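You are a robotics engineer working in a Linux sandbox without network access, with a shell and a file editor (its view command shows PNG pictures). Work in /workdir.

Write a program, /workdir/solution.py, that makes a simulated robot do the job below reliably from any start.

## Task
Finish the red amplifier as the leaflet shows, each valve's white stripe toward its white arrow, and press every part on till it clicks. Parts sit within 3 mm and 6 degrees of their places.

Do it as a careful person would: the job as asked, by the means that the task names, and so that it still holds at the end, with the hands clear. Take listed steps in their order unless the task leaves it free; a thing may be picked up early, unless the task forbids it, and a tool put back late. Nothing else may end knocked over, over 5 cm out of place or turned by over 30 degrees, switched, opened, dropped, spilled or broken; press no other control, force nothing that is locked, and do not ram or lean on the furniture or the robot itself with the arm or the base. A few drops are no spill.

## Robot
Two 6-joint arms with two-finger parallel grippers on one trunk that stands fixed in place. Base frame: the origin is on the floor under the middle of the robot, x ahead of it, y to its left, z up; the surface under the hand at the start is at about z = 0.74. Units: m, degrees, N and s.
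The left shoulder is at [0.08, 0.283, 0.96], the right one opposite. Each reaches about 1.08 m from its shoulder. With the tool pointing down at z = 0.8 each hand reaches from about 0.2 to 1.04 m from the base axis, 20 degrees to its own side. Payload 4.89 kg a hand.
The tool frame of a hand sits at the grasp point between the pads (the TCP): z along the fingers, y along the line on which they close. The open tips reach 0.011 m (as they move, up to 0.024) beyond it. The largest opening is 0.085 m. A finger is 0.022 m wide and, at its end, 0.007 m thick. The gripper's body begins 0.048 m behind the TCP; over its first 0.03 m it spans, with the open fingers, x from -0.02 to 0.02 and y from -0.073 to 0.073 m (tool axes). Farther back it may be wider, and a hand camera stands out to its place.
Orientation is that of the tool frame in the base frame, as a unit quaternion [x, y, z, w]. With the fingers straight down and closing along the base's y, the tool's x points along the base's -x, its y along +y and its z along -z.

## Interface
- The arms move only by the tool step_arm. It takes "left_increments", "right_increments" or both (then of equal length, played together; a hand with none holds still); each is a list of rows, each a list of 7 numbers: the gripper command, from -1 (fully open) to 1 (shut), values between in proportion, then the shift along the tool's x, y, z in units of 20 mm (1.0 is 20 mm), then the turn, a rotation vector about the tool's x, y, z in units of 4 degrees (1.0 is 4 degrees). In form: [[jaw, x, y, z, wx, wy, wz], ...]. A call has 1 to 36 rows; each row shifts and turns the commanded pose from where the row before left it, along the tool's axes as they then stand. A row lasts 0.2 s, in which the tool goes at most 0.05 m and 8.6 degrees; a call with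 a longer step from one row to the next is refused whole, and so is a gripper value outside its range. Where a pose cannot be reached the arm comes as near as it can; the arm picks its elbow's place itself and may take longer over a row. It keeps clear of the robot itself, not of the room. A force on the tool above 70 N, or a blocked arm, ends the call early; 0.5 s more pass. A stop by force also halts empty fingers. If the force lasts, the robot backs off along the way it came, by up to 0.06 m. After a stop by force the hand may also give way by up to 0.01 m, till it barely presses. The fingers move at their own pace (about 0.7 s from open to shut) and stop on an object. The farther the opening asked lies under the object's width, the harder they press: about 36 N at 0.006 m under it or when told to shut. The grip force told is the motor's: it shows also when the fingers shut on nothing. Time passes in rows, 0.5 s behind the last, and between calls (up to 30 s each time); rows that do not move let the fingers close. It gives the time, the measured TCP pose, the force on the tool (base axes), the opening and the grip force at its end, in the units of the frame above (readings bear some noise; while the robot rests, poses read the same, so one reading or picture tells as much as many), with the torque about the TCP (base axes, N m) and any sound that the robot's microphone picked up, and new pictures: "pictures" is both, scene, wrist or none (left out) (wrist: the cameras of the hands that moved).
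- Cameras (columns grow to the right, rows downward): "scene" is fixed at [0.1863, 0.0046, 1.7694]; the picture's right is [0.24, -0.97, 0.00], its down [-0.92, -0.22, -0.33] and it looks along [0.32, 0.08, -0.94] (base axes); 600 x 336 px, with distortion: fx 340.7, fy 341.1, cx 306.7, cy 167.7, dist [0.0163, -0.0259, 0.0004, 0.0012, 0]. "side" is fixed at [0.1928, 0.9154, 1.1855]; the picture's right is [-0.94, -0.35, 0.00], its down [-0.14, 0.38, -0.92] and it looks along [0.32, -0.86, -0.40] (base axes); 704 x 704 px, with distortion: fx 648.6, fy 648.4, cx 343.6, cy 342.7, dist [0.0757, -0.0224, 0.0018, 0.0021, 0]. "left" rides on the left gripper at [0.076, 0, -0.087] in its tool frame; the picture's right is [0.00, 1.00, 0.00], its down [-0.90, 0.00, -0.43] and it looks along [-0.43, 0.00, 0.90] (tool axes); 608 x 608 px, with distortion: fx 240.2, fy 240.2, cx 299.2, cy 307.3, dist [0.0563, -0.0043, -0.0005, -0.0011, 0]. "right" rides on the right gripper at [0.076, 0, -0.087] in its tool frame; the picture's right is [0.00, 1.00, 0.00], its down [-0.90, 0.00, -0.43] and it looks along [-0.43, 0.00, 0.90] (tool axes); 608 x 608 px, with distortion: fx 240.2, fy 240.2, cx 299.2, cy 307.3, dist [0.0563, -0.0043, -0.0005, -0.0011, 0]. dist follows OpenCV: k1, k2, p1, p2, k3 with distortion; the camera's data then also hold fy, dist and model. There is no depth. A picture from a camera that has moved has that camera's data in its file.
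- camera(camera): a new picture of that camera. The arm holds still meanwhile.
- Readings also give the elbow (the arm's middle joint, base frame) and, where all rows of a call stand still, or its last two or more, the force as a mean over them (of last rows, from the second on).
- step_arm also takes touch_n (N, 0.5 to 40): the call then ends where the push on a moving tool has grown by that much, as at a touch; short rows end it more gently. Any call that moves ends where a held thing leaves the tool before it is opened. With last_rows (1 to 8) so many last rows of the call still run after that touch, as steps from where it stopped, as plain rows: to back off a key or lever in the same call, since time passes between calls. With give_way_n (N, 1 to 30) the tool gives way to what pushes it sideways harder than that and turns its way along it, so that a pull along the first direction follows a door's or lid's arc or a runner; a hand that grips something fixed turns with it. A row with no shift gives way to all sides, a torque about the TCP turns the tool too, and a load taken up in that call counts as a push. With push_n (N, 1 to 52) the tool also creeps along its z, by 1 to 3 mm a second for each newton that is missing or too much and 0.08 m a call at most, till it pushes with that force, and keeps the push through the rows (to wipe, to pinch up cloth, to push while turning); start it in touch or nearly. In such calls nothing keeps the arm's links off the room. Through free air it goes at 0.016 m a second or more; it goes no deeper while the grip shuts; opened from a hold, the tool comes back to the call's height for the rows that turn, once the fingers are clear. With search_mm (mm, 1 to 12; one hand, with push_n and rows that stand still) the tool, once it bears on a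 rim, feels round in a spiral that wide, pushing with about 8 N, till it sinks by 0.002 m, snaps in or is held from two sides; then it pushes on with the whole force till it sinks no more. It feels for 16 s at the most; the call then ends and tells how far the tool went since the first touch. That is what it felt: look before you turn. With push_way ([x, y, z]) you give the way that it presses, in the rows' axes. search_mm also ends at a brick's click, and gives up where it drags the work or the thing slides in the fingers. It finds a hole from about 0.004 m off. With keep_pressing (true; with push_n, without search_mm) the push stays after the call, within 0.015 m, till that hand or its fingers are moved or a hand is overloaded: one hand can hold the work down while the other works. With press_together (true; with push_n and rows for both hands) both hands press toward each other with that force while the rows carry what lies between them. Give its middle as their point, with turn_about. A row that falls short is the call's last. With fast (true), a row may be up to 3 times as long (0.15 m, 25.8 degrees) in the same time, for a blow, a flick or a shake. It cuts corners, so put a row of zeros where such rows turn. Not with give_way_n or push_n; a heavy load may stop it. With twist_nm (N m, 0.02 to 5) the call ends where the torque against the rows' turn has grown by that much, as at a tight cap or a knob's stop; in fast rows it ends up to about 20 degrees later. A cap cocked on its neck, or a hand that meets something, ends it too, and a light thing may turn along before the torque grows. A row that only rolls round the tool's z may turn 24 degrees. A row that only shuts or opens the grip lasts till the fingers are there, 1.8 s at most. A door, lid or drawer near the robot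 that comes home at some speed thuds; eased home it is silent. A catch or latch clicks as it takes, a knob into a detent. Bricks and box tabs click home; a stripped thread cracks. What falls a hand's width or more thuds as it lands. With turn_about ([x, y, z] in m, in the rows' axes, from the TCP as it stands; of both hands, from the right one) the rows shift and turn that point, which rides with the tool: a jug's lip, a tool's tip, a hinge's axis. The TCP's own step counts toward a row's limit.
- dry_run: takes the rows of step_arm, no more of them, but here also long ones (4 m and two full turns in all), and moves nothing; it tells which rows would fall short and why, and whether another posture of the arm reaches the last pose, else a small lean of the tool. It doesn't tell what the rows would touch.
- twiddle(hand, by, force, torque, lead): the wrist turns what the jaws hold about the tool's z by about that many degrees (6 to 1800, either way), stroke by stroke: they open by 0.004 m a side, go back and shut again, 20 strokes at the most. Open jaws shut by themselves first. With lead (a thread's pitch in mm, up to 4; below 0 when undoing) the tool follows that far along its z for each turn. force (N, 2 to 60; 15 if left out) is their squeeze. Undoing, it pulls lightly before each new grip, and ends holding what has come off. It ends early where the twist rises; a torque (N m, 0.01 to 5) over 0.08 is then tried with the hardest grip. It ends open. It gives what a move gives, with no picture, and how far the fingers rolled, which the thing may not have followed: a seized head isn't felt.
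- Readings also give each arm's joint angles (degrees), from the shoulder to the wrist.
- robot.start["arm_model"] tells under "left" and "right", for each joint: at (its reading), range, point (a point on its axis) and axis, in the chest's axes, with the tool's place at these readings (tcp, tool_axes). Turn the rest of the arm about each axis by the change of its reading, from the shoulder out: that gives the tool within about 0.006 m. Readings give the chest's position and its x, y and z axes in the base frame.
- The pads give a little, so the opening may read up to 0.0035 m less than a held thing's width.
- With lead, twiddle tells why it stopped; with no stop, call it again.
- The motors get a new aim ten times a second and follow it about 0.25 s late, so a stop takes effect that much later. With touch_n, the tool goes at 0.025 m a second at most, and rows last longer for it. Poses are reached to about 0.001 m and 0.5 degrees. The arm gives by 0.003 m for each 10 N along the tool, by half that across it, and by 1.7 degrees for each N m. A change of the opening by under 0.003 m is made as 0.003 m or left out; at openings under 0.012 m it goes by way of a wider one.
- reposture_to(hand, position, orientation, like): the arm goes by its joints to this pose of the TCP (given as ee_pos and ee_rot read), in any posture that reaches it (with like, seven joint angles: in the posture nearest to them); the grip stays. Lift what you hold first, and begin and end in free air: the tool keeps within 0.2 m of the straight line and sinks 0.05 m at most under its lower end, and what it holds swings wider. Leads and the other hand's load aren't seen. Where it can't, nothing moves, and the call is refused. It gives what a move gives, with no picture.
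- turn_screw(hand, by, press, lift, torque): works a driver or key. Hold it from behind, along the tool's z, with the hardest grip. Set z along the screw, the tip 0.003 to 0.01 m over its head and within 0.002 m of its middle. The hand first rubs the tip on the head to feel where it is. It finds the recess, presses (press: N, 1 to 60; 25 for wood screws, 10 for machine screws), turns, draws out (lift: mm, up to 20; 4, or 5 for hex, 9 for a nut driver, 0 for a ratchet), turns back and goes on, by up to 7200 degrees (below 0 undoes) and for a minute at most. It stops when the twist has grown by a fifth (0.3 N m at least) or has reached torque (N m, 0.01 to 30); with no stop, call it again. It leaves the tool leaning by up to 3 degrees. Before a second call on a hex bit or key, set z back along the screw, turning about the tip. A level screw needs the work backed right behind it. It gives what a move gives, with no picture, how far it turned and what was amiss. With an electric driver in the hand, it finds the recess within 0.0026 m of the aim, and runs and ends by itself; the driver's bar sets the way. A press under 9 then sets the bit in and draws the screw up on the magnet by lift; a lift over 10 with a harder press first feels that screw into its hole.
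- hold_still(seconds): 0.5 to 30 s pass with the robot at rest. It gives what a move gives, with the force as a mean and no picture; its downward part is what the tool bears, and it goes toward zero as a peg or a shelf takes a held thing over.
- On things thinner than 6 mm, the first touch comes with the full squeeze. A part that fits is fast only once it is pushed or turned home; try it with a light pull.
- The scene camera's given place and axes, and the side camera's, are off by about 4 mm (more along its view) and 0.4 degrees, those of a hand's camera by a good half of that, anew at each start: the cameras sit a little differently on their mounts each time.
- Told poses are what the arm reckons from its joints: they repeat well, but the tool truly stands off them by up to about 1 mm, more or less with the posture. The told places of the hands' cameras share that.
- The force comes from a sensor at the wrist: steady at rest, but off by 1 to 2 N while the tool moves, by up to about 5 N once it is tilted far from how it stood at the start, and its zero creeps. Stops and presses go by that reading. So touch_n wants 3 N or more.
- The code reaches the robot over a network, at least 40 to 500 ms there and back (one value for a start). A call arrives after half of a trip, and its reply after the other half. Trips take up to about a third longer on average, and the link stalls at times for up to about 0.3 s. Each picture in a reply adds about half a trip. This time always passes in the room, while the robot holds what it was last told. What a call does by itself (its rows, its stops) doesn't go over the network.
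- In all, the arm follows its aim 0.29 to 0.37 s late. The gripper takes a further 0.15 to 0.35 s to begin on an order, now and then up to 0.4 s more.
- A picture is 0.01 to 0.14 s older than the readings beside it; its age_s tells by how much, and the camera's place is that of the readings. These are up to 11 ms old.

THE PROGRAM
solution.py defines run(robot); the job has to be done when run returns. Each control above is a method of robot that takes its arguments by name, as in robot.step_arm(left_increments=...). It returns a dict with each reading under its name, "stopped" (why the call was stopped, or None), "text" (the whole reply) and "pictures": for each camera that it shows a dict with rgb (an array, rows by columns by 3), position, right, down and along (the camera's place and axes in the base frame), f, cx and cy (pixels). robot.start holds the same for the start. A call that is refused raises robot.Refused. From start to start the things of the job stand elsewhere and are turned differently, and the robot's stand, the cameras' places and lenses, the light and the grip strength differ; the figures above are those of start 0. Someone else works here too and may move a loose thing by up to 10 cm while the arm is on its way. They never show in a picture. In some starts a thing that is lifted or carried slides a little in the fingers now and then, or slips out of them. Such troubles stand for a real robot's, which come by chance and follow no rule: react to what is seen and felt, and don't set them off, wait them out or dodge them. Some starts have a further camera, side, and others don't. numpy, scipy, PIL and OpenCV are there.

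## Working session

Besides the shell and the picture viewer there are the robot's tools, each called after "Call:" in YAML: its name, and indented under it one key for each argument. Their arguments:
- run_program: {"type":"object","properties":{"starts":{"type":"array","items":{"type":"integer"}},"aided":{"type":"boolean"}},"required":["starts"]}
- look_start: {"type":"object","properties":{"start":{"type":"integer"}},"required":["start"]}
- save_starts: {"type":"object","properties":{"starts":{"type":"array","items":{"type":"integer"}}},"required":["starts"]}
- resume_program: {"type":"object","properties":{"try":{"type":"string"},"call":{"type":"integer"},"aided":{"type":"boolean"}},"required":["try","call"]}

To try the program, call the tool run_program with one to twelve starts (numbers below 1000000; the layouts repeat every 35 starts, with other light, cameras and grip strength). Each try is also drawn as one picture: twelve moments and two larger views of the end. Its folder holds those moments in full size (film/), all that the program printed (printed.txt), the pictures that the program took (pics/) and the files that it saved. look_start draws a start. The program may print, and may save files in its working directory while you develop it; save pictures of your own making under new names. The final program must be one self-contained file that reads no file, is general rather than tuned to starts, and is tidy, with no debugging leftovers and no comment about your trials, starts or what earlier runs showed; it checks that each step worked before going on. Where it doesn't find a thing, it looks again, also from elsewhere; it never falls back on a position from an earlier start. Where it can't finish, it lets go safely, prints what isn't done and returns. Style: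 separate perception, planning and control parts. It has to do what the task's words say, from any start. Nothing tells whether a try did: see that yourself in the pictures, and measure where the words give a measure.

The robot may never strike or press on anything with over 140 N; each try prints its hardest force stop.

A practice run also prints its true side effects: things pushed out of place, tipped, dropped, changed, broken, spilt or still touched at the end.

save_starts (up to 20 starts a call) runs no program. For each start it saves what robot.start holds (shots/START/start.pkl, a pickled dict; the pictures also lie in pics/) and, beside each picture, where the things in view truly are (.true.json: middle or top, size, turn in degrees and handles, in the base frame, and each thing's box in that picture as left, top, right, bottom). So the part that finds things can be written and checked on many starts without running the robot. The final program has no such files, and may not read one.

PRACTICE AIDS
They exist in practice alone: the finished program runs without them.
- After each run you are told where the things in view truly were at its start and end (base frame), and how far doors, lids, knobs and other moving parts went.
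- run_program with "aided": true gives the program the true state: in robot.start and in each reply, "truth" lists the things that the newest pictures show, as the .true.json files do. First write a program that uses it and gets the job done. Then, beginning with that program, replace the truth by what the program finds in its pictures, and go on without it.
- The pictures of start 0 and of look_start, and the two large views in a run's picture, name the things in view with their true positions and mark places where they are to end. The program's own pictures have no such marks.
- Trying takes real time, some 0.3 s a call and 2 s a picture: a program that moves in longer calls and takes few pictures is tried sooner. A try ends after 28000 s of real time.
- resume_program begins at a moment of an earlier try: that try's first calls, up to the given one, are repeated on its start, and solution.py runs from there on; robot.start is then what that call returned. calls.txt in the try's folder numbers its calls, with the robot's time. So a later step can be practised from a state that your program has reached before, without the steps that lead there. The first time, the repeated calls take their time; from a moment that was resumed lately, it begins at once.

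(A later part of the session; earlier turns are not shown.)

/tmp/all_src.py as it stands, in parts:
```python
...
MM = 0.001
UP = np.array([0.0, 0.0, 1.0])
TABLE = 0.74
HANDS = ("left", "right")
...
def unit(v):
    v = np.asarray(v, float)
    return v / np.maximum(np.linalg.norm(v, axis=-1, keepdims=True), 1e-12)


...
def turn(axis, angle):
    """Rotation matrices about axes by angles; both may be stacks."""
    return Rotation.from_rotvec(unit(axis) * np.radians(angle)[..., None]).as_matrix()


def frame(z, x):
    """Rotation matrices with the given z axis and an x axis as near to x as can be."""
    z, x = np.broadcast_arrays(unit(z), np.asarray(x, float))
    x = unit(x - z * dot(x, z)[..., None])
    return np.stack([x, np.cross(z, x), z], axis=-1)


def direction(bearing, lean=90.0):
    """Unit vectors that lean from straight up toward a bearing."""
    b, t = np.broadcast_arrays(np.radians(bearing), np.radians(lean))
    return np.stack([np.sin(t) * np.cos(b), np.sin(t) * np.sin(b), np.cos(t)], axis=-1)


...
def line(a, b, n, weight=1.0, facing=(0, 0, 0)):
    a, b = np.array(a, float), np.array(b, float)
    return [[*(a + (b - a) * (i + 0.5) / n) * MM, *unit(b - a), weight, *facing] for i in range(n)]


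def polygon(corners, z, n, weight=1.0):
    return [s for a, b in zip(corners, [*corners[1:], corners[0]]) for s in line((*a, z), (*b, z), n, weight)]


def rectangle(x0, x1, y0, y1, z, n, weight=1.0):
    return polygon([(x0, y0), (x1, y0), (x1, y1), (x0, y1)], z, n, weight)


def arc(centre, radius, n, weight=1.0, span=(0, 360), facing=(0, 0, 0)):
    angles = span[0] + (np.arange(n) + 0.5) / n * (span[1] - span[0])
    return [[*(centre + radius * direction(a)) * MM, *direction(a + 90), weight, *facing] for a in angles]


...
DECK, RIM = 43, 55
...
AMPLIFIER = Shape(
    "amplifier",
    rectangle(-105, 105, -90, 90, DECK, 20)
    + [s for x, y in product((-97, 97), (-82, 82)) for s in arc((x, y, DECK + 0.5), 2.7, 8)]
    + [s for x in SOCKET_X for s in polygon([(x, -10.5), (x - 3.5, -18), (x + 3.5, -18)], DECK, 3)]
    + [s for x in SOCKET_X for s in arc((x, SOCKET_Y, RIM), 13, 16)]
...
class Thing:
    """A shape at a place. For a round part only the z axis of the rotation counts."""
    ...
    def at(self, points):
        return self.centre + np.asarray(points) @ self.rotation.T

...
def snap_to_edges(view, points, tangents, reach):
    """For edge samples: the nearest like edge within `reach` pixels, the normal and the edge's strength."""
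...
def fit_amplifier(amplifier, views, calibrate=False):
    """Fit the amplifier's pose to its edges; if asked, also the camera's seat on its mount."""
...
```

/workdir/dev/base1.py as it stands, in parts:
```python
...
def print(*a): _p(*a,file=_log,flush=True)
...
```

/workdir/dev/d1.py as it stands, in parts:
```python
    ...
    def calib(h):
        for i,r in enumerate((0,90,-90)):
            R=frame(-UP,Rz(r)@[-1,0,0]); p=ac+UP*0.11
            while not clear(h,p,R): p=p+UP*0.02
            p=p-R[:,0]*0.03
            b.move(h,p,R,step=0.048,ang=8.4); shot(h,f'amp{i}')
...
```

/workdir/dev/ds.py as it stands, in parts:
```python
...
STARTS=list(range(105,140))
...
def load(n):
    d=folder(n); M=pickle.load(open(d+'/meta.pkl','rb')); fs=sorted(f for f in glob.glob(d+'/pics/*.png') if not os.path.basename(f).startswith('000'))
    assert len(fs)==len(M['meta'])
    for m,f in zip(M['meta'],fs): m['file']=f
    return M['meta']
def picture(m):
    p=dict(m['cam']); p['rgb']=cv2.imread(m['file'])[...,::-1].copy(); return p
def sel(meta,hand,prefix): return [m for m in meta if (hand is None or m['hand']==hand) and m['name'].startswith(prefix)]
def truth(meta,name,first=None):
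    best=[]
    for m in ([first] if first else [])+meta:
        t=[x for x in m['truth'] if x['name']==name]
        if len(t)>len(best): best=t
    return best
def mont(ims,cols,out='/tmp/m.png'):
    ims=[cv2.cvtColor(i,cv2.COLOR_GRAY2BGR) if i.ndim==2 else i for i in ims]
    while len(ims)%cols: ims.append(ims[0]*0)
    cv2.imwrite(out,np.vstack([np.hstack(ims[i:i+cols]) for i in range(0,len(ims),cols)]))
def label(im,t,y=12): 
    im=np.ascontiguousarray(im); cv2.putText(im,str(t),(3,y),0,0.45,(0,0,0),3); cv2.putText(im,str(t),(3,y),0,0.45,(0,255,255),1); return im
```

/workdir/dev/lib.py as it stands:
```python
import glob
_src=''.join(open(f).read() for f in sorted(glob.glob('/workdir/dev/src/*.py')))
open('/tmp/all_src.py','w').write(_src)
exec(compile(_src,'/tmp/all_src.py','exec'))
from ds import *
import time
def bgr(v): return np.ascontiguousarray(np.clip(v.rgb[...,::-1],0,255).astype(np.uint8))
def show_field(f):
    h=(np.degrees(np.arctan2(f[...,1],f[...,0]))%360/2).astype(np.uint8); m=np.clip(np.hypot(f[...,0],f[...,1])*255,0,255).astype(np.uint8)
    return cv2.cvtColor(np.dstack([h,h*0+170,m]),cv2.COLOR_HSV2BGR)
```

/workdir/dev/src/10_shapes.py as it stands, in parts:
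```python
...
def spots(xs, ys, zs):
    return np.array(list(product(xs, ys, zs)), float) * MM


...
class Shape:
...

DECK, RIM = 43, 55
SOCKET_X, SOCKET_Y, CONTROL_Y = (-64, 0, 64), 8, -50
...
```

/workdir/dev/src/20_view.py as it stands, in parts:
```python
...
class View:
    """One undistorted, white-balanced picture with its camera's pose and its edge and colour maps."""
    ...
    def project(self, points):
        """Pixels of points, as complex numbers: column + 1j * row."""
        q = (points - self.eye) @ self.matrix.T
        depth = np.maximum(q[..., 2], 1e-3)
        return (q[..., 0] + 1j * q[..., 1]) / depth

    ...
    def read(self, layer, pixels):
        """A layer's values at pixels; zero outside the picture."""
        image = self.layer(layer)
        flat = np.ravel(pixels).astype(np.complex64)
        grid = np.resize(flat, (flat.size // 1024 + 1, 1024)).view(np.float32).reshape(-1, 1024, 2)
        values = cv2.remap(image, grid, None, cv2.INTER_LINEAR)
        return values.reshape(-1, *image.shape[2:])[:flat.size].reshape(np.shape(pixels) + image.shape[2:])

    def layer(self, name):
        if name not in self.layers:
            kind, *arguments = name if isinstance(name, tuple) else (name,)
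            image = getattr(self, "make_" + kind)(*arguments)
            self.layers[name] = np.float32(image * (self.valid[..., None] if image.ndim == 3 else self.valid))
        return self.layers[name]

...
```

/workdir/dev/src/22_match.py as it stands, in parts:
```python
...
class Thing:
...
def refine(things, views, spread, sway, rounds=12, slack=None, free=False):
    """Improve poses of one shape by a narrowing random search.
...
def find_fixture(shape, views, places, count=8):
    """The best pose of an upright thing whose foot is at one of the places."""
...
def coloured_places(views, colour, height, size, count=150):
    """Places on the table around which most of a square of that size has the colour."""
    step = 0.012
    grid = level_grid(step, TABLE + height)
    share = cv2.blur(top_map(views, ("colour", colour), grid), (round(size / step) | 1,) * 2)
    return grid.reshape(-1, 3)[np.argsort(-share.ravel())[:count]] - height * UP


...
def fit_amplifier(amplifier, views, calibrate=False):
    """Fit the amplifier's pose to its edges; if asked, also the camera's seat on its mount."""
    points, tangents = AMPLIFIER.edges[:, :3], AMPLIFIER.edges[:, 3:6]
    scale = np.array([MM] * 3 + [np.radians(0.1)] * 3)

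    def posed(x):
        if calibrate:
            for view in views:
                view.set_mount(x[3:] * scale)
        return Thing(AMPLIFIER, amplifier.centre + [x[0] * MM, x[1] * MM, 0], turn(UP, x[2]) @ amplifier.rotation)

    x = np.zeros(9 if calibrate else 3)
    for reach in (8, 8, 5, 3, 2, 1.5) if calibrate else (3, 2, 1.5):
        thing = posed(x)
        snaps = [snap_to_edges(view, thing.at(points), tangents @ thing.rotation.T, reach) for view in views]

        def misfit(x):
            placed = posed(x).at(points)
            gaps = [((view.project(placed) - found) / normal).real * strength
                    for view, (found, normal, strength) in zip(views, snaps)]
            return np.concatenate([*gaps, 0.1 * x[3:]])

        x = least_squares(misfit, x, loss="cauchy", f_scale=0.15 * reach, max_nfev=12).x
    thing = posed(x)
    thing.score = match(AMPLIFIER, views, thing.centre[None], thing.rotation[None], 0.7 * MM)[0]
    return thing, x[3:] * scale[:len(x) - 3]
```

View /tmp/amp0.png

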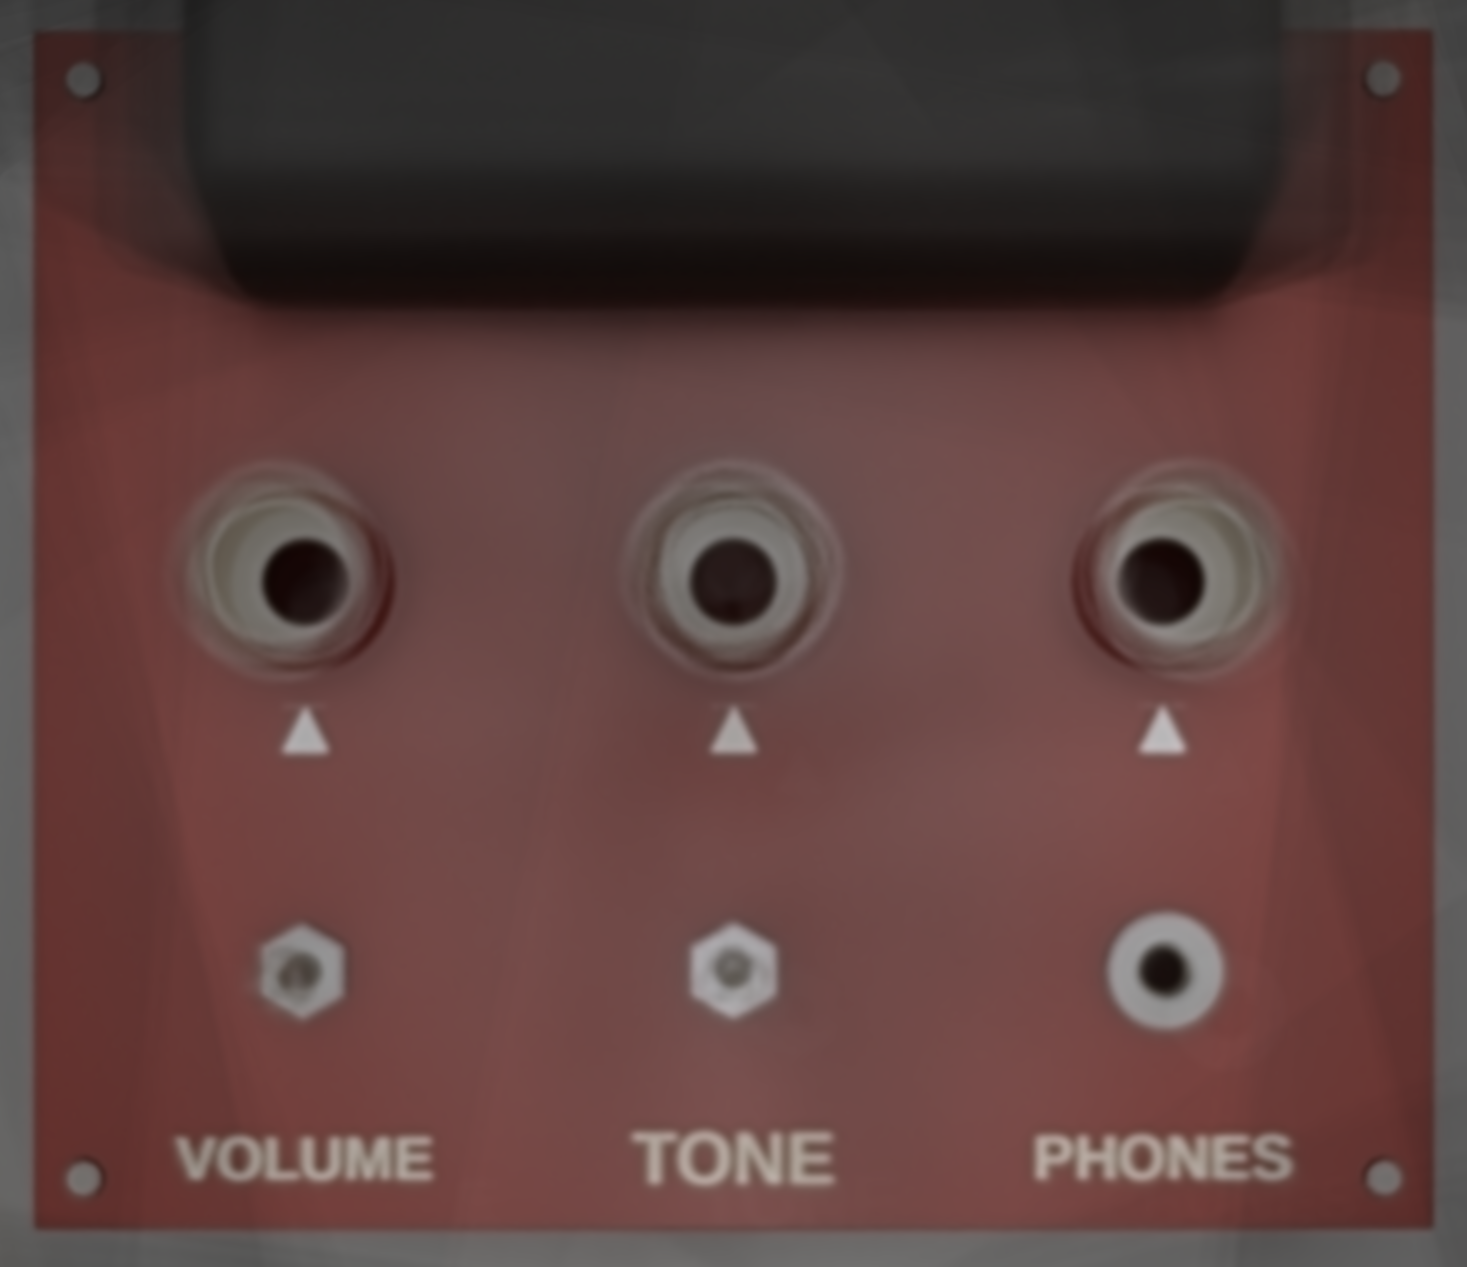

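```bash
cd /workdir/dev; cat > t4.py <<'E'
from lib import *
import lib
C=pickle.load(open('calib.pkl','rb'))
sets=[]
for n in STARTS:
    if n in(123,131) or n%2: continue
    M=load(n)
    for h in HANDS:
        vs=[View(picture(m)) for m in sel(M,h,'amp')]
        for v in vs: v.layer('slope'); v.rgb=None; v.layers['slope']=v.layers['slope']
        sets.append([Thing(AMPLIFIER,*C[n,h][:2]),vs])
hexa=lambda x,y,r:[(x+r*np.sin(a),y+r*np.cos(a)) for a in np.arange(6)*np.pi/3]
G={'outline':(lambda p:rectangle(-105-p[0],105+p[0],-90-p[0],90+p[0],DECK,20),[0.]),
 'screws':(lambda p:[s for x,y in product((-p[0],p[0]),(-p[1],p[1])) for s in arc((x,y,p[2]),p[3],8)],[97.2,82.3,43.5,2.7]),
 'arrows':(lambda p:[s for x in(-p[0],0,p[0]) for s in polygon([(x,p[1]),(x-p[3],p[2]),(x+p[3],p[2])],p[4],3)],[64.4,-11.1,-18.6,3.6,43]),
 'rim':(lambda p:[s for x in(-p[0],0,p[0]) for s in arc((x,p[1],p[2]),p[3],16)],[64.4,7.2,55,13]),
 'hole':(lambda p:[s for x in(-p[0],0,p[0]) for s in arc((x,p[1],p[2]),p[3],12)],[64.4,7.2,44,6.5]),
 'washer':(lambda p:arc((p[0],p[1],p[2]),p[3],16),[64.4,-51,45,8.7]),
 'jack':(lambda p:arc((p[0],p[1],p[2]),p[3],8),[64.4,-51,45,3.6]),
 'nuts':(lambda p:[s for x in(-p[0],0) for s in polygon(hexa(x,p[1],p[3]),p[2],2)],[64.4,-51,45,7.3])}
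lib.match=lambda *a:[0]
for it in range(4):
    AMPLIFIER.edges=np.array(sum((f(p) for f,p in G.values()),[]),np.float32); mts=[]
    for s in sets:
        s[0],mt=fit_amplifier(s[0],s[1],True); mts.append(mt)
    mts=np.array(mts)*([1000]*3+[57.3]*3); print('mount mean',mts.mean(0).round(2),'std',mts.std(0).round(2))
    for k,(f,p) in G.items():
        E=np.array(f(p)); S=[(a,v,snap_to_edges(v,a.at(E[:,:3]),E[:,3:6]@a.rotation.T,1.5)) for a,vs in sets for v in vs]
        def res(q):
            P=np.array(f(q))[:,:3]; return np.concatenate([((v.project(a.at(P))-s[0])/s[1]).real*s[2] for a,v,s in S])
        r=least_squares(res,p,loss='cauchy',f_scale=0.3); p[:]=r.x
        if it==3: print(k,r.x.round(2),'mad',np.median(np.abs(r.fun)).round(2),'strength',np.mean([s[2].mean() for _,_,s in S]).round(2))
E
python3 t4.py
```

```text
mount mean [ 0.16 -0.93 -0.31 -0.36 -0.05 -0.02] std [1.32 1.3  3.19 0.18 0.1  0.06]
mount mean [ 0.25 -0.52 -0.19 -0.27 -0.11  0.12] std [2.78 1.38 3.23 0.18 1.2  2.48]
mount mean [ 0.24 -0.3  -0.38 -0.21 -0.07 -0.01] std [1.44 1.53 3.22 0.29 0.17 0.06]
mount mean [-0.04 -0.14 -0.17 -0.17  0.05 -0.23] std [2.01 1.68 3.18 0.37 0.63 1.26]
outline [0.02] mad 0.06 strength 0.5
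screws [97.05 82.01 44.64  2.45] mad 0.05 strength 0.52
arrows [ 64.11  -9.83 -18.91   4.18  43.77] mad 0.18 strength 0.73
rim [64.1   7.1  55.5  13.11] mad 0.17 strength 0.78
hole [64.15  7.12 43.16  6.18] mad 0.22 strength 0.87
washer [ 64.08 -50.98  45.63   8.68] mad 0.11 strength 0.84
jack [ 64.29 -51.08  43.79   3.24] mad 0.34 strength 0.89
nuts [ 64.11 -50.98  45.78   7.33] mad 0.12 strength 0.8
```

```bash
cd /workdir/dev; python3 - <<'E'
s=open('src/10_shapes.py').read()
a=s.index('DECK, RIM'); 
s=s[:a]+'''DECK, RIM = 43, 55.5
SOCKET_X, SOCKET_Y, CONTROL_Y = (-64, 0, 64), 7, -51

AMPLIFIER = Shape(
    "amplifier",
    rectangle(-105, 105, -90, 90, DECK, 20)
    + [s for x, y in product((-97, 97), (-82, 82)) for s in arc((x, y, 44.6), 2.5, 8)]
    + [s for x in SOCKET_X for s in polygon([(x, -10.3), (x - 4, -18.9), (x + 4, -18.9)], 43.3, 3)]
    + [s for x in SOCKET_X for s in arc((x, SOCKET_Y, RIM), 13.1, 16)]
    + [s for x in SOCKET_X[:2] for s in arc((x, CONTROL_Y, 45.8), 6.35, 6, span=(-30, 330))]
    + arc((64, CONTROL_Y, 45.7), 8.7, 16),
    [("red", 1.0, spots((-92, -32, 32, 92), (-62, -25, 25), (DECK,))),
     ("red", -0.5, spots((-60, -20, 20, 60), (60, 72), (88,)))],
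    [(-105, 105, -90, 90, 0, DECK), (-80, 80, 45, 88, 0, 88), (-77, 77, -6, 20, 0, RIM), (-72, 72, -58, -44, 0, 57)])

'''
open('src/10_shapes.py','w').write(s)
s=open('src/22_match.py').read()
a=s.index('    x = np.zeros(9 if'); b=s.index('    thing = posed(x)\n    thing.score')
s=s[:a]+'''    x = np.zeros(9 if calibrate else 3)
    guesses = [refine([amplifier], [view] if calibrate else views, 4 * MM, 1)[0] for view in views[:None if calibrate else 1]]
    for reach in (3, 2.5, 2, 1.5, 1.5):
        snaps = [snap_to_edges(view, guess.at(points), tangents @ guess.rotation.T, reach)
                 for view, guess in zip(views, guesses * len(views))]

        def misfit(x):
            placed = posed(x).at(points)
            gaps = np.concatenate([((view.project(placed) - found) / normal).real * strength
                                   for view, (found, normal, strength) in zip(views, snaps)])
            return np.append(gaps / (1 + (gaps / (0.25 * reach)) ** 2) ** 0.35, 0.2 * x[3:])

        x = least_squares(misfit, x, max_nfev=20).x
        guesses = [posed(x)]
'''+s[b:]
s=s.replace("scale = np.array([MM] * 3 + [np.radians(0.1)] * 3)","scale = np.array([MM, MM, 2 * MM] + [np.radians(0.1)] * 3)")
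open('src/22_match.py','w').write(s)
E
cat > t3.py <<'E'
from lib import *
out={}; E=[];MT=[]
for n in STARTS:
    M=load(n); t=time.time()
    hv=[View(picture(m)) for m in sel(M,None,'high')]
    a=find_fixture(AMPLIFIER,hv,coloured_places(hv,'red',0.043,0.17,40)); t1=time.time()
    s=f"{n} s={a.score:.2f}"
    for h in HANDS:
        ms=sel(M,h,'amp'); T=truth(M,'headphone amplifier',ms[0])[0]
        vs=[View(picture(m)) for m in ms]
        a0=a if np.linalg.norm((a.centre-T['centre'])[:2])<0.02 else find_fixture(AMPLIFIER,vs,coloured_places(vs,'red',0.043,0.17,40))
        t=time.time(); b,mt=fit_amplifier(a0,vs,True); out[n,h]=(b.centre,b.rotation,mt)
        e=(b.centre-T['centre'])*1000; one=[np.linalg.norm(fit_amplifier(b,[v])[0].centre-b.centre)*1000 for v in vs]
        if b.score<1.2 or abs(e[:2]).max()>1.1 or max(one)>0.5: print(n,h,e[:2].round(1),round(b.score,2),np.round(one,2),mt*1000)
        if abs(e[:2]).max()<3: E.append([*e[:2],*(e@b.rotation)[:2],np.mean(one)]); MT.append(mt*([1000]*3+[57.3]*3))
pickle.dump(out,open('calib.pkl','wb'))
print(np.mean(E,0),np.std(E,0),np.mean(MT,0),np.std(MT,0))
E
python3 t3.py
```

```text
106 left [-1.  -1.2] 1.65 [0.03 0.02 0.01] [ 0.9811 -1.244  -0.9236 -2.0235 -0.6561 -0.6732]
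116 left [1.3 0.8] 1.64 [0.26 0.17 0.21] [ 0.7115  0.5443  5.2277 -0.0109 -0.8446 -0.5121]
123 left [ 9.8 -3.9] 1.6 [12.02  0.    0.02] [ 1.0286  1.358  -2.4725 -3.825   2.9383  1.2508]
130 left [ 0.8 -1.1] 1.59 [0.18 0.18 0.13] [-0.9259 -0.5364  2.0533  3.2382 -0.6348 -0.2798]
130 right [ 1.2 -0.9] 1.51 [0.1  0.08 0.11] [-0.9526 -2.7614 -3.1811 -2.6602 -3.1429 -1.2542]
131 left [-63.4  -8.9] 0.91 [13.31 16.11 19.97] [ 1.6414  0.3198 -0.3676  0.111   0.6344  0.0521]
138 left [-0.4  1.1] 1.67 [0.1  0.07 0.08] [-0.5765 -1.5862 -1.0298 -3.4504 -0.1917  0.1095]
[ 0.1187  0.0587 -0.051   0.1306  0.0931] [0.5257 0.5703 0.5401 0.5548 0.045 ] [ 0.1516 -0.0939 -0.5925 -0.1454 -0.0191 -0.011 ] [1.2092 1.4556 3.1211 0.1391 0.1158 0.0539]
```

```bash
cd /workdir/dev; cat >> lib.py <<'E'
CAL=pickle.load(open('/workdir/dev/calib.pkl','rb'))
def views(n,M,hand,prefix): return [View(picture(m),CAL[n,m['hand']][2]) for m in sel(M,hand,prefix)]
def plane(v,o,ex,ey,w,h,res):
    u=np.arange(-w/2,w/2+1e-9,res); t=np.arange(h/2,-h/2-1e-9,-res)
    px=v.project(np.asarray(o)+u[None,:,None]*ex+t[:,None,None]*ey); m=px.real.astype('f4'),px.imag.astype('f4')
    return cv2.remap(v.rgb[...,::-1].copy(),*m,cv2.INTER_CUBIC),cv2.remap(v.valid,*m,cv2.INTER_LINEAR)
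E
cat > t5.py <<'E'
from lib import *
A={}
def add(k,*a):
    im,w=plane(*a); s=A.setdefault(k,[0,0]); s[0]=s[0]+im*w[...,None]; s[1]=s[1]+w
for n in STARTS:
    M=load(n)
    for v in views(n,M,None,'high')+views(n,M,None,'mid'):
        for k in('amplifier leaflet','valve board','knob board','recorder case','recorder rest'):
            T=truth(M,k)
            if not T: continue
            T=T[0]; R=turn(UP,T['yaw']); c=np.array(T['centre'])
            if k[0]=='a': add(k,v,c-R[:,1]*0.048,R[:,0],unit(R[:,1]*0.096+UP*0.265),0.48,0.34,0.0005)
            else: add(k,v,[*c[:2],{'v':0.754,'k':0.75,'r':0.755}[k[0]]],R[:,0],R[:,1],0.3,0.3,0.0005)
I={k:(s[0]/np.maximum(s[1],1e-3)[...,None]).clip(0,255).astype('u1') for k,s in A.items()}
o=np.zeros((1290,1803,3),'u1'); o[:681,:961]=I['amplifier leaflet']; o[:601,1000:1601]=I['valve board']
for i,k in enumerate(('knob board','recorder case','recorder rest')): o[685:1286,601*i:601*i+601]=I[k]
cv2.imwrite('/tmp/m.png',o)
E
python3 t5.py
```

```text
(no output)
```

View /tmp/m.png

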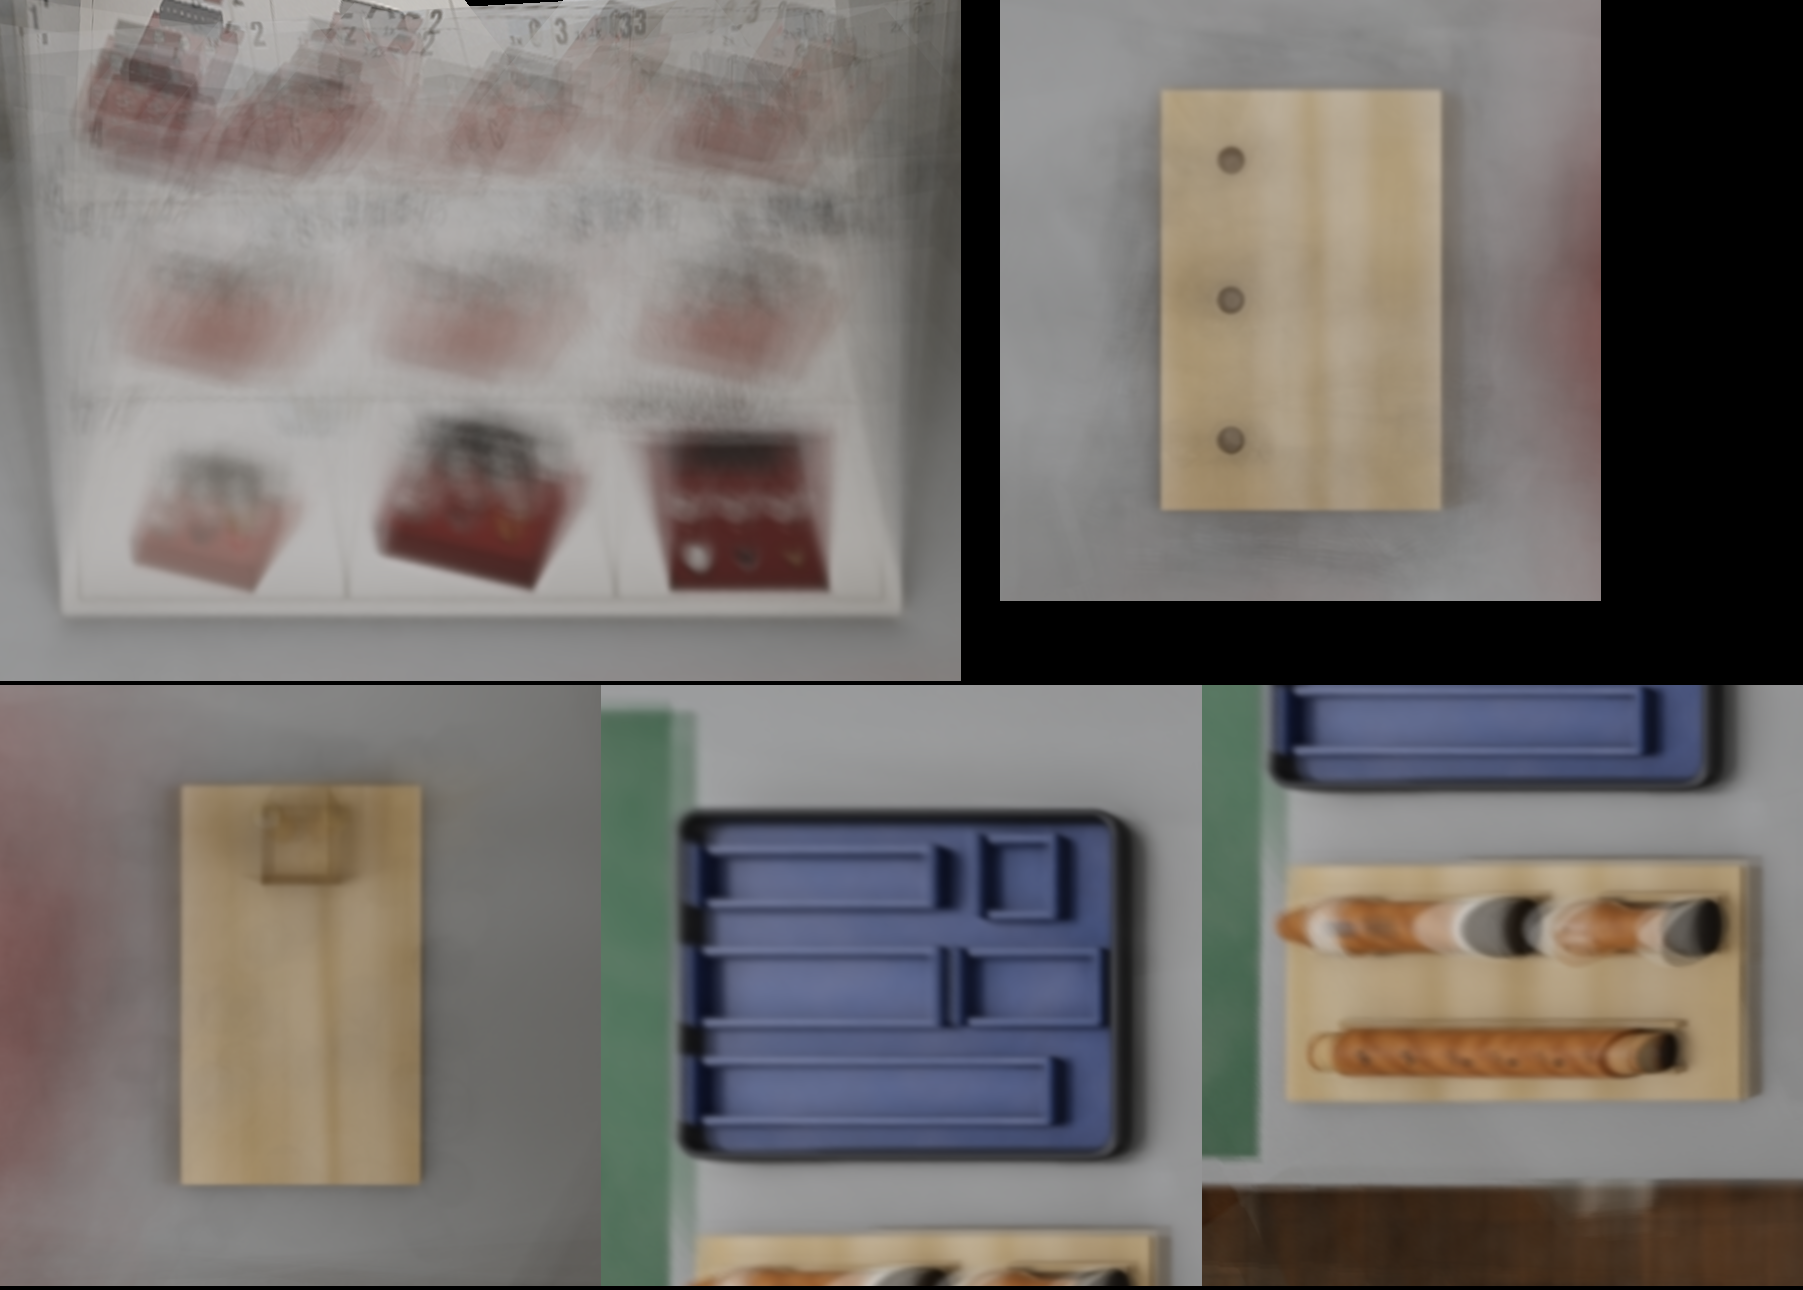

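```bash
cd /workdir/dev; cat > t5.py <<'E'
from lib import *
A={}
def add(k,*a):
    im,w=plane(*a); s=A.setdefault(k,[0,0]); s[0]=s[0]+im*w[...,None]; s[1]=s[1]+w
for n in STARTS:
    M=load(n)
    for v in views(n,M,None,'high'):
        T=truth(M,'amplifier leaflet')[0]; R=turn(UP,T['yaw']); c=np.array(T['centre']); c[2]=TABLE
        for k in(30,35): 
            d=R[:,1]*np.sin(np.radians(k))+UP*np.cos(np.radians(k)); add(k,v,c-R[:,1]*0.0965+d*0.16,R[:,0],d,0.46,0.36,0.0005)
mont([(s[0]/np.maximum(s[1],1e-3)[...,None]).clip(0,255).astype('u1') for k,s in A.items()],2)
E
python3 t5.py
```

```text
(no output)
```

View /tmp/m.png

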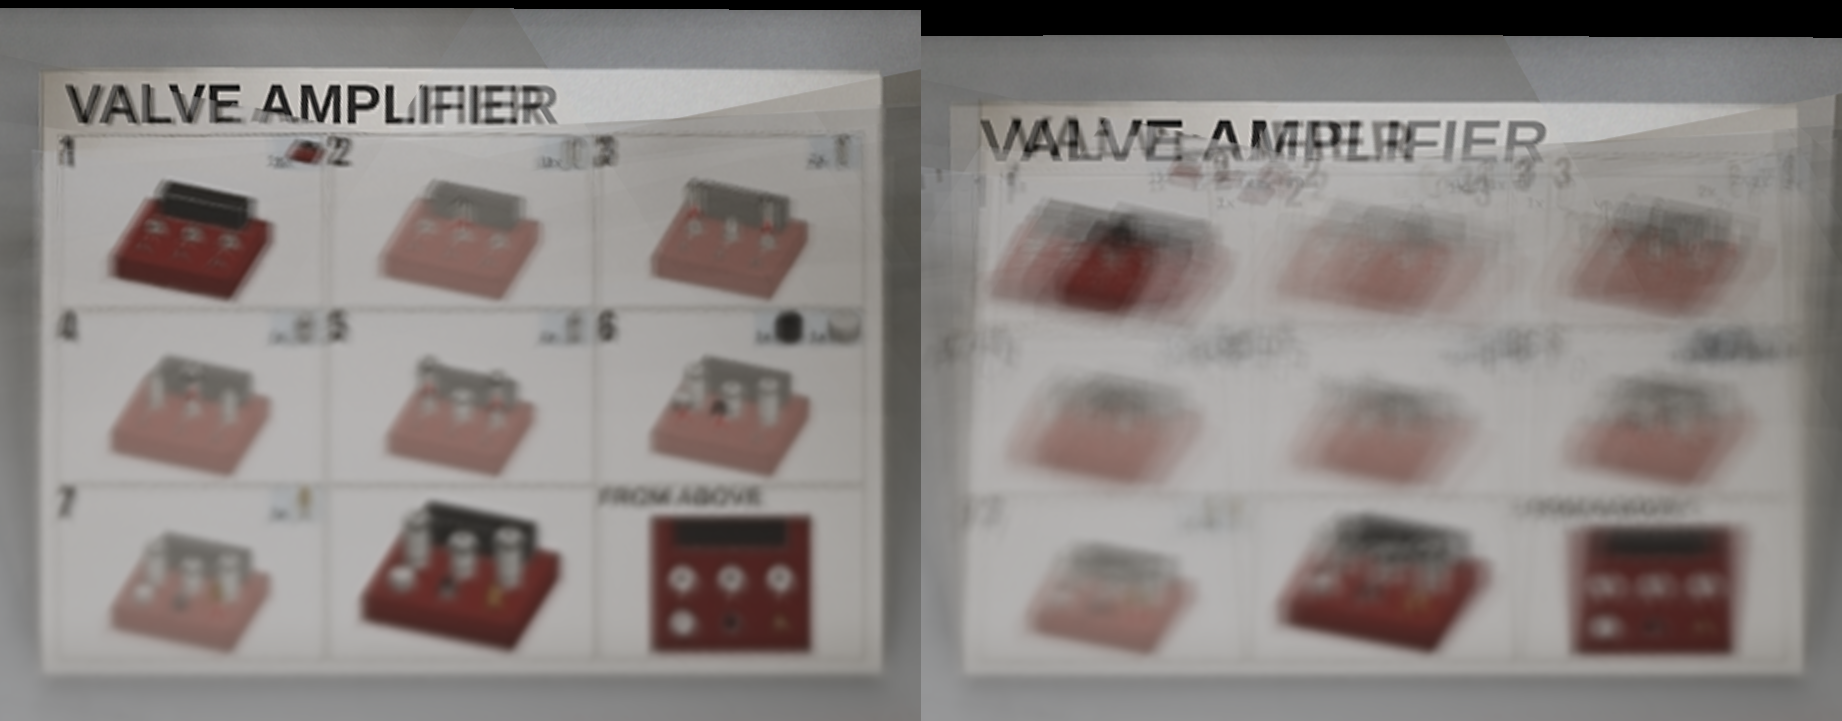

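```bash
cd /workdir/dev; cat > t6.py <<'E'
from lib import *
ims=[]
for name,cnt in(('tall valve',12),('short valve',8),('tall valve shield',4),('short valve shield',4)):
  k=0
  for n in STARTS[3:]:
    M=load(n)
    for m in sel(M,'left',f'close|{name}|0|')[:1]:
        v=View(picture(m),CAL[n,'left'][2]); T=[t for t in m['truth'] if t['name']==name and abs(t['tilt']-90)<2]
        if not T or k>=cnt: continue
        T=min(T,key=lambda t:abs(v.project(np.array(t['centre']))-(299+192j)))
        if abs(v.project(np.array(T['centre']))-(299+192j))>40: continue
        c=np.array(T['centre']); a=direction(T['yaw']+90); b=unit(np.cross(v.eye-c,a))
        im=plane(v,c,a,b,0.09,0.044,0.0002)[0].clip(0,255).astype('u1').copy()
        for x in range(25,451,50): cv2.line(im,(x,0),(x,8),(0,0,255),1)
        ims.append(label(im,n,24)); k+=1
mont(ims,4)
E
python3 t6.py
```

```text
(no output)
```

View /tmp/m.png

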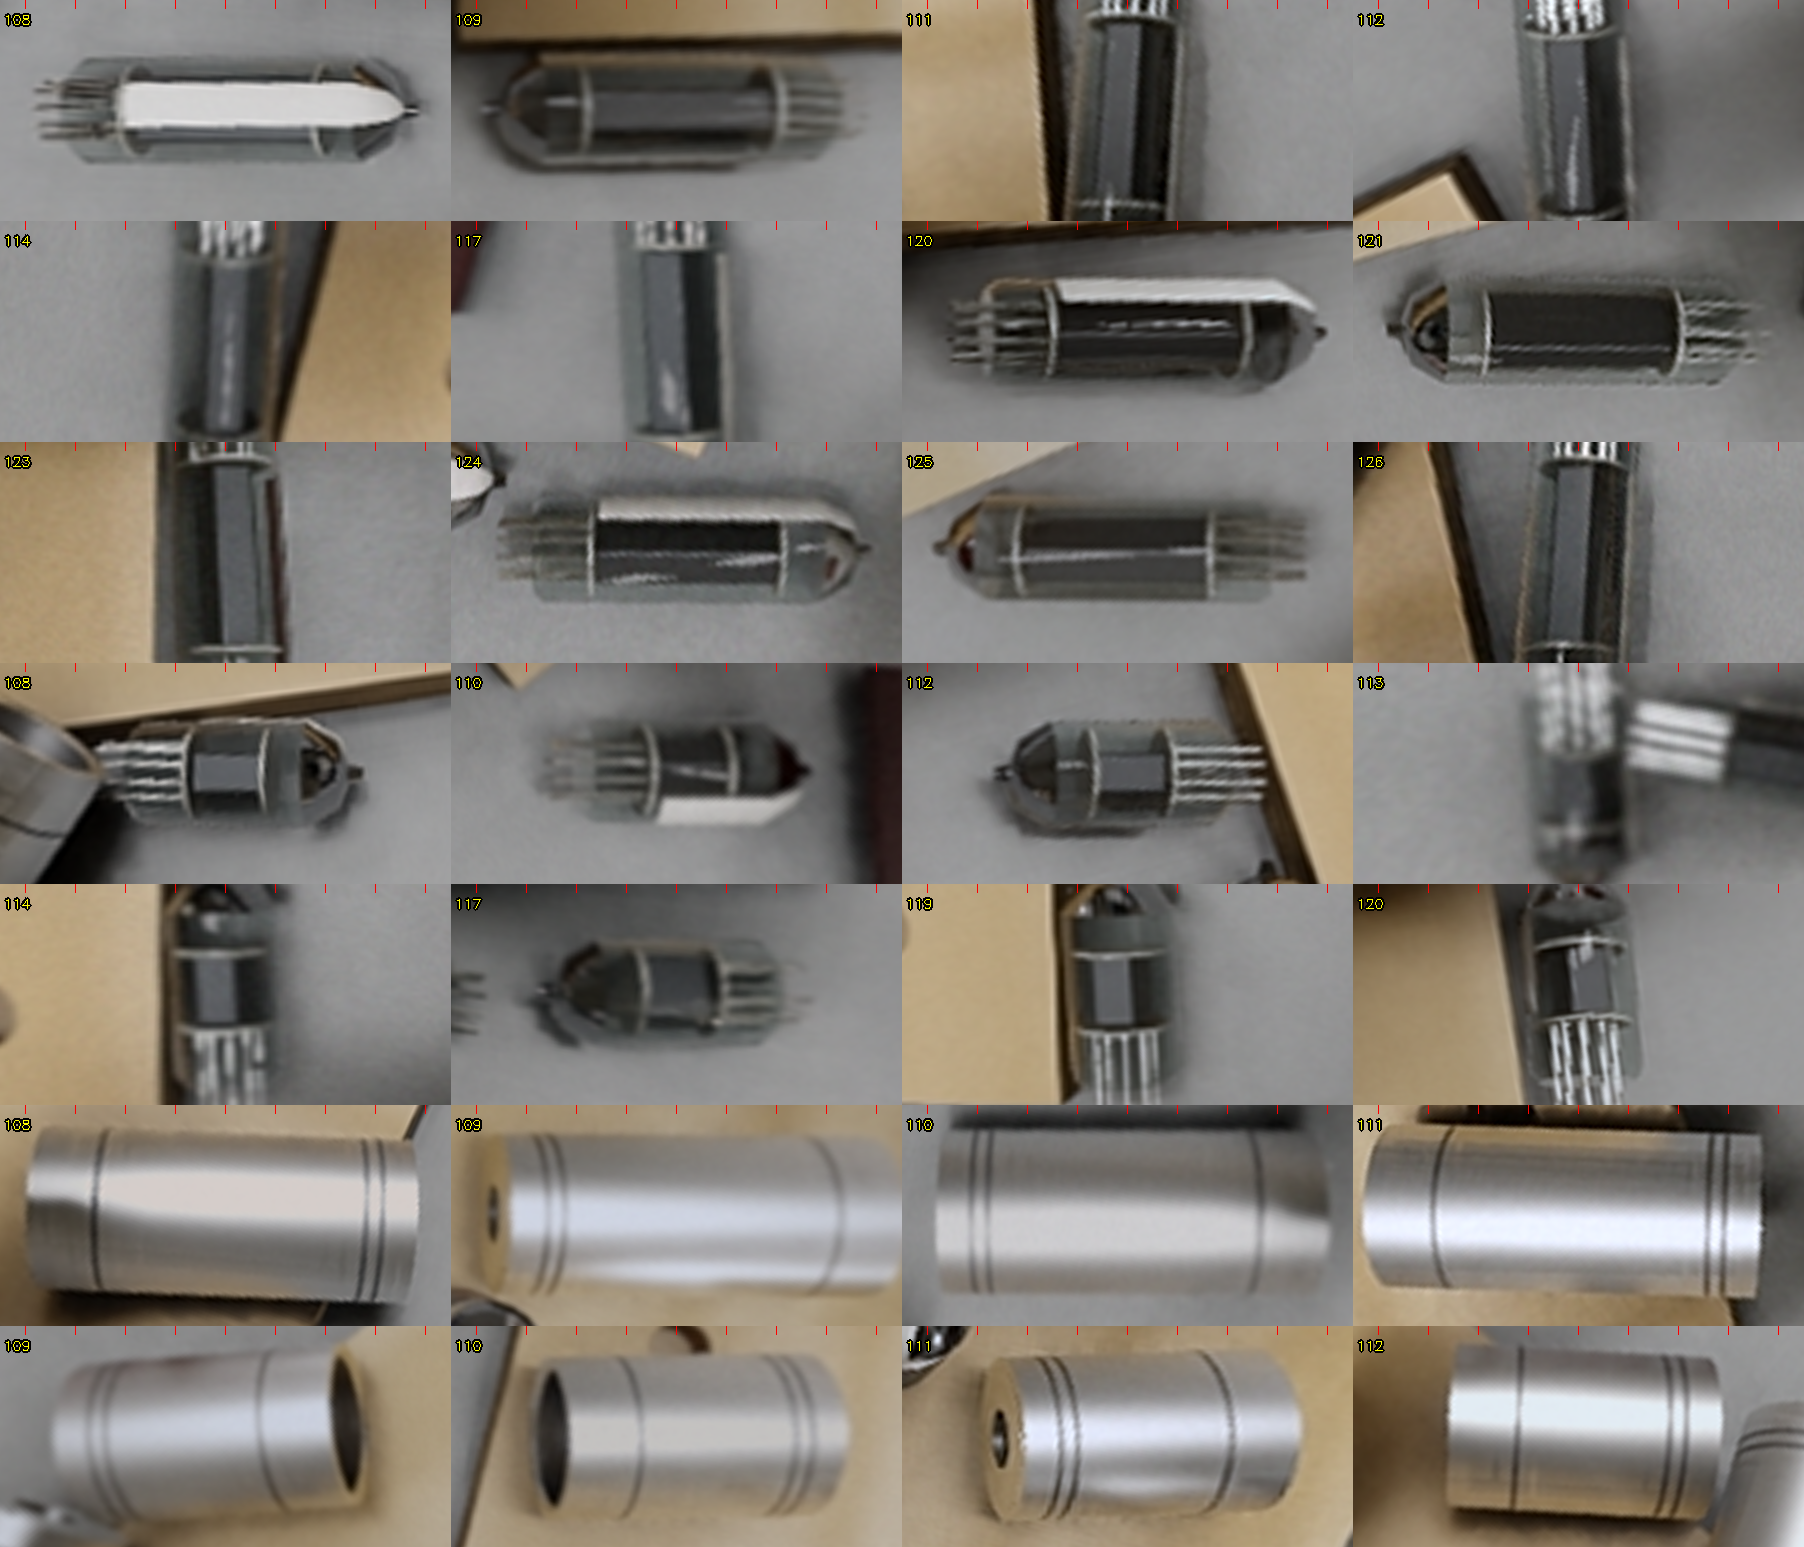

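```bash
cd /workdir/dev; cat > t7.py <<'E'
from lib import *
ims=[]
for name,cond,cnt in(('tone knob',lambda t:t>80,9),('tone knob',lambda t:10<t<80,3),('tone knob',lambda t:t<10,3),('volume knob',lambda t:t>10,6),('volume knob',lambda t:t<10,6),('jack adapter',lambda t:1,3)):
  k=0
  for n in STARTS:
    M=load(n); T=truth(M,name)[0]
    if k>=cnt or not cond(T['tilt']): continue
    k+=1
    for m in sel(M,'right',f'close|{name}|0|'):
        v=View(picture(m),CAL[n,'right'][2]); c=np.array(T['centre']); F=frame(v.eye-c,[0,-1,0])
        im=plane(v,c,F[:,0],F[:,1],0.054,0.054,0.0003)[0].clip(0,255)
        if name[0]=='t': im=255*(im/255)**0.6
        ims.append(label(im.astype('u1'),f"{n} {T['tilt']}"))
mont(ims,10)
E
python3 t7.py
```

```text
(no output)
```

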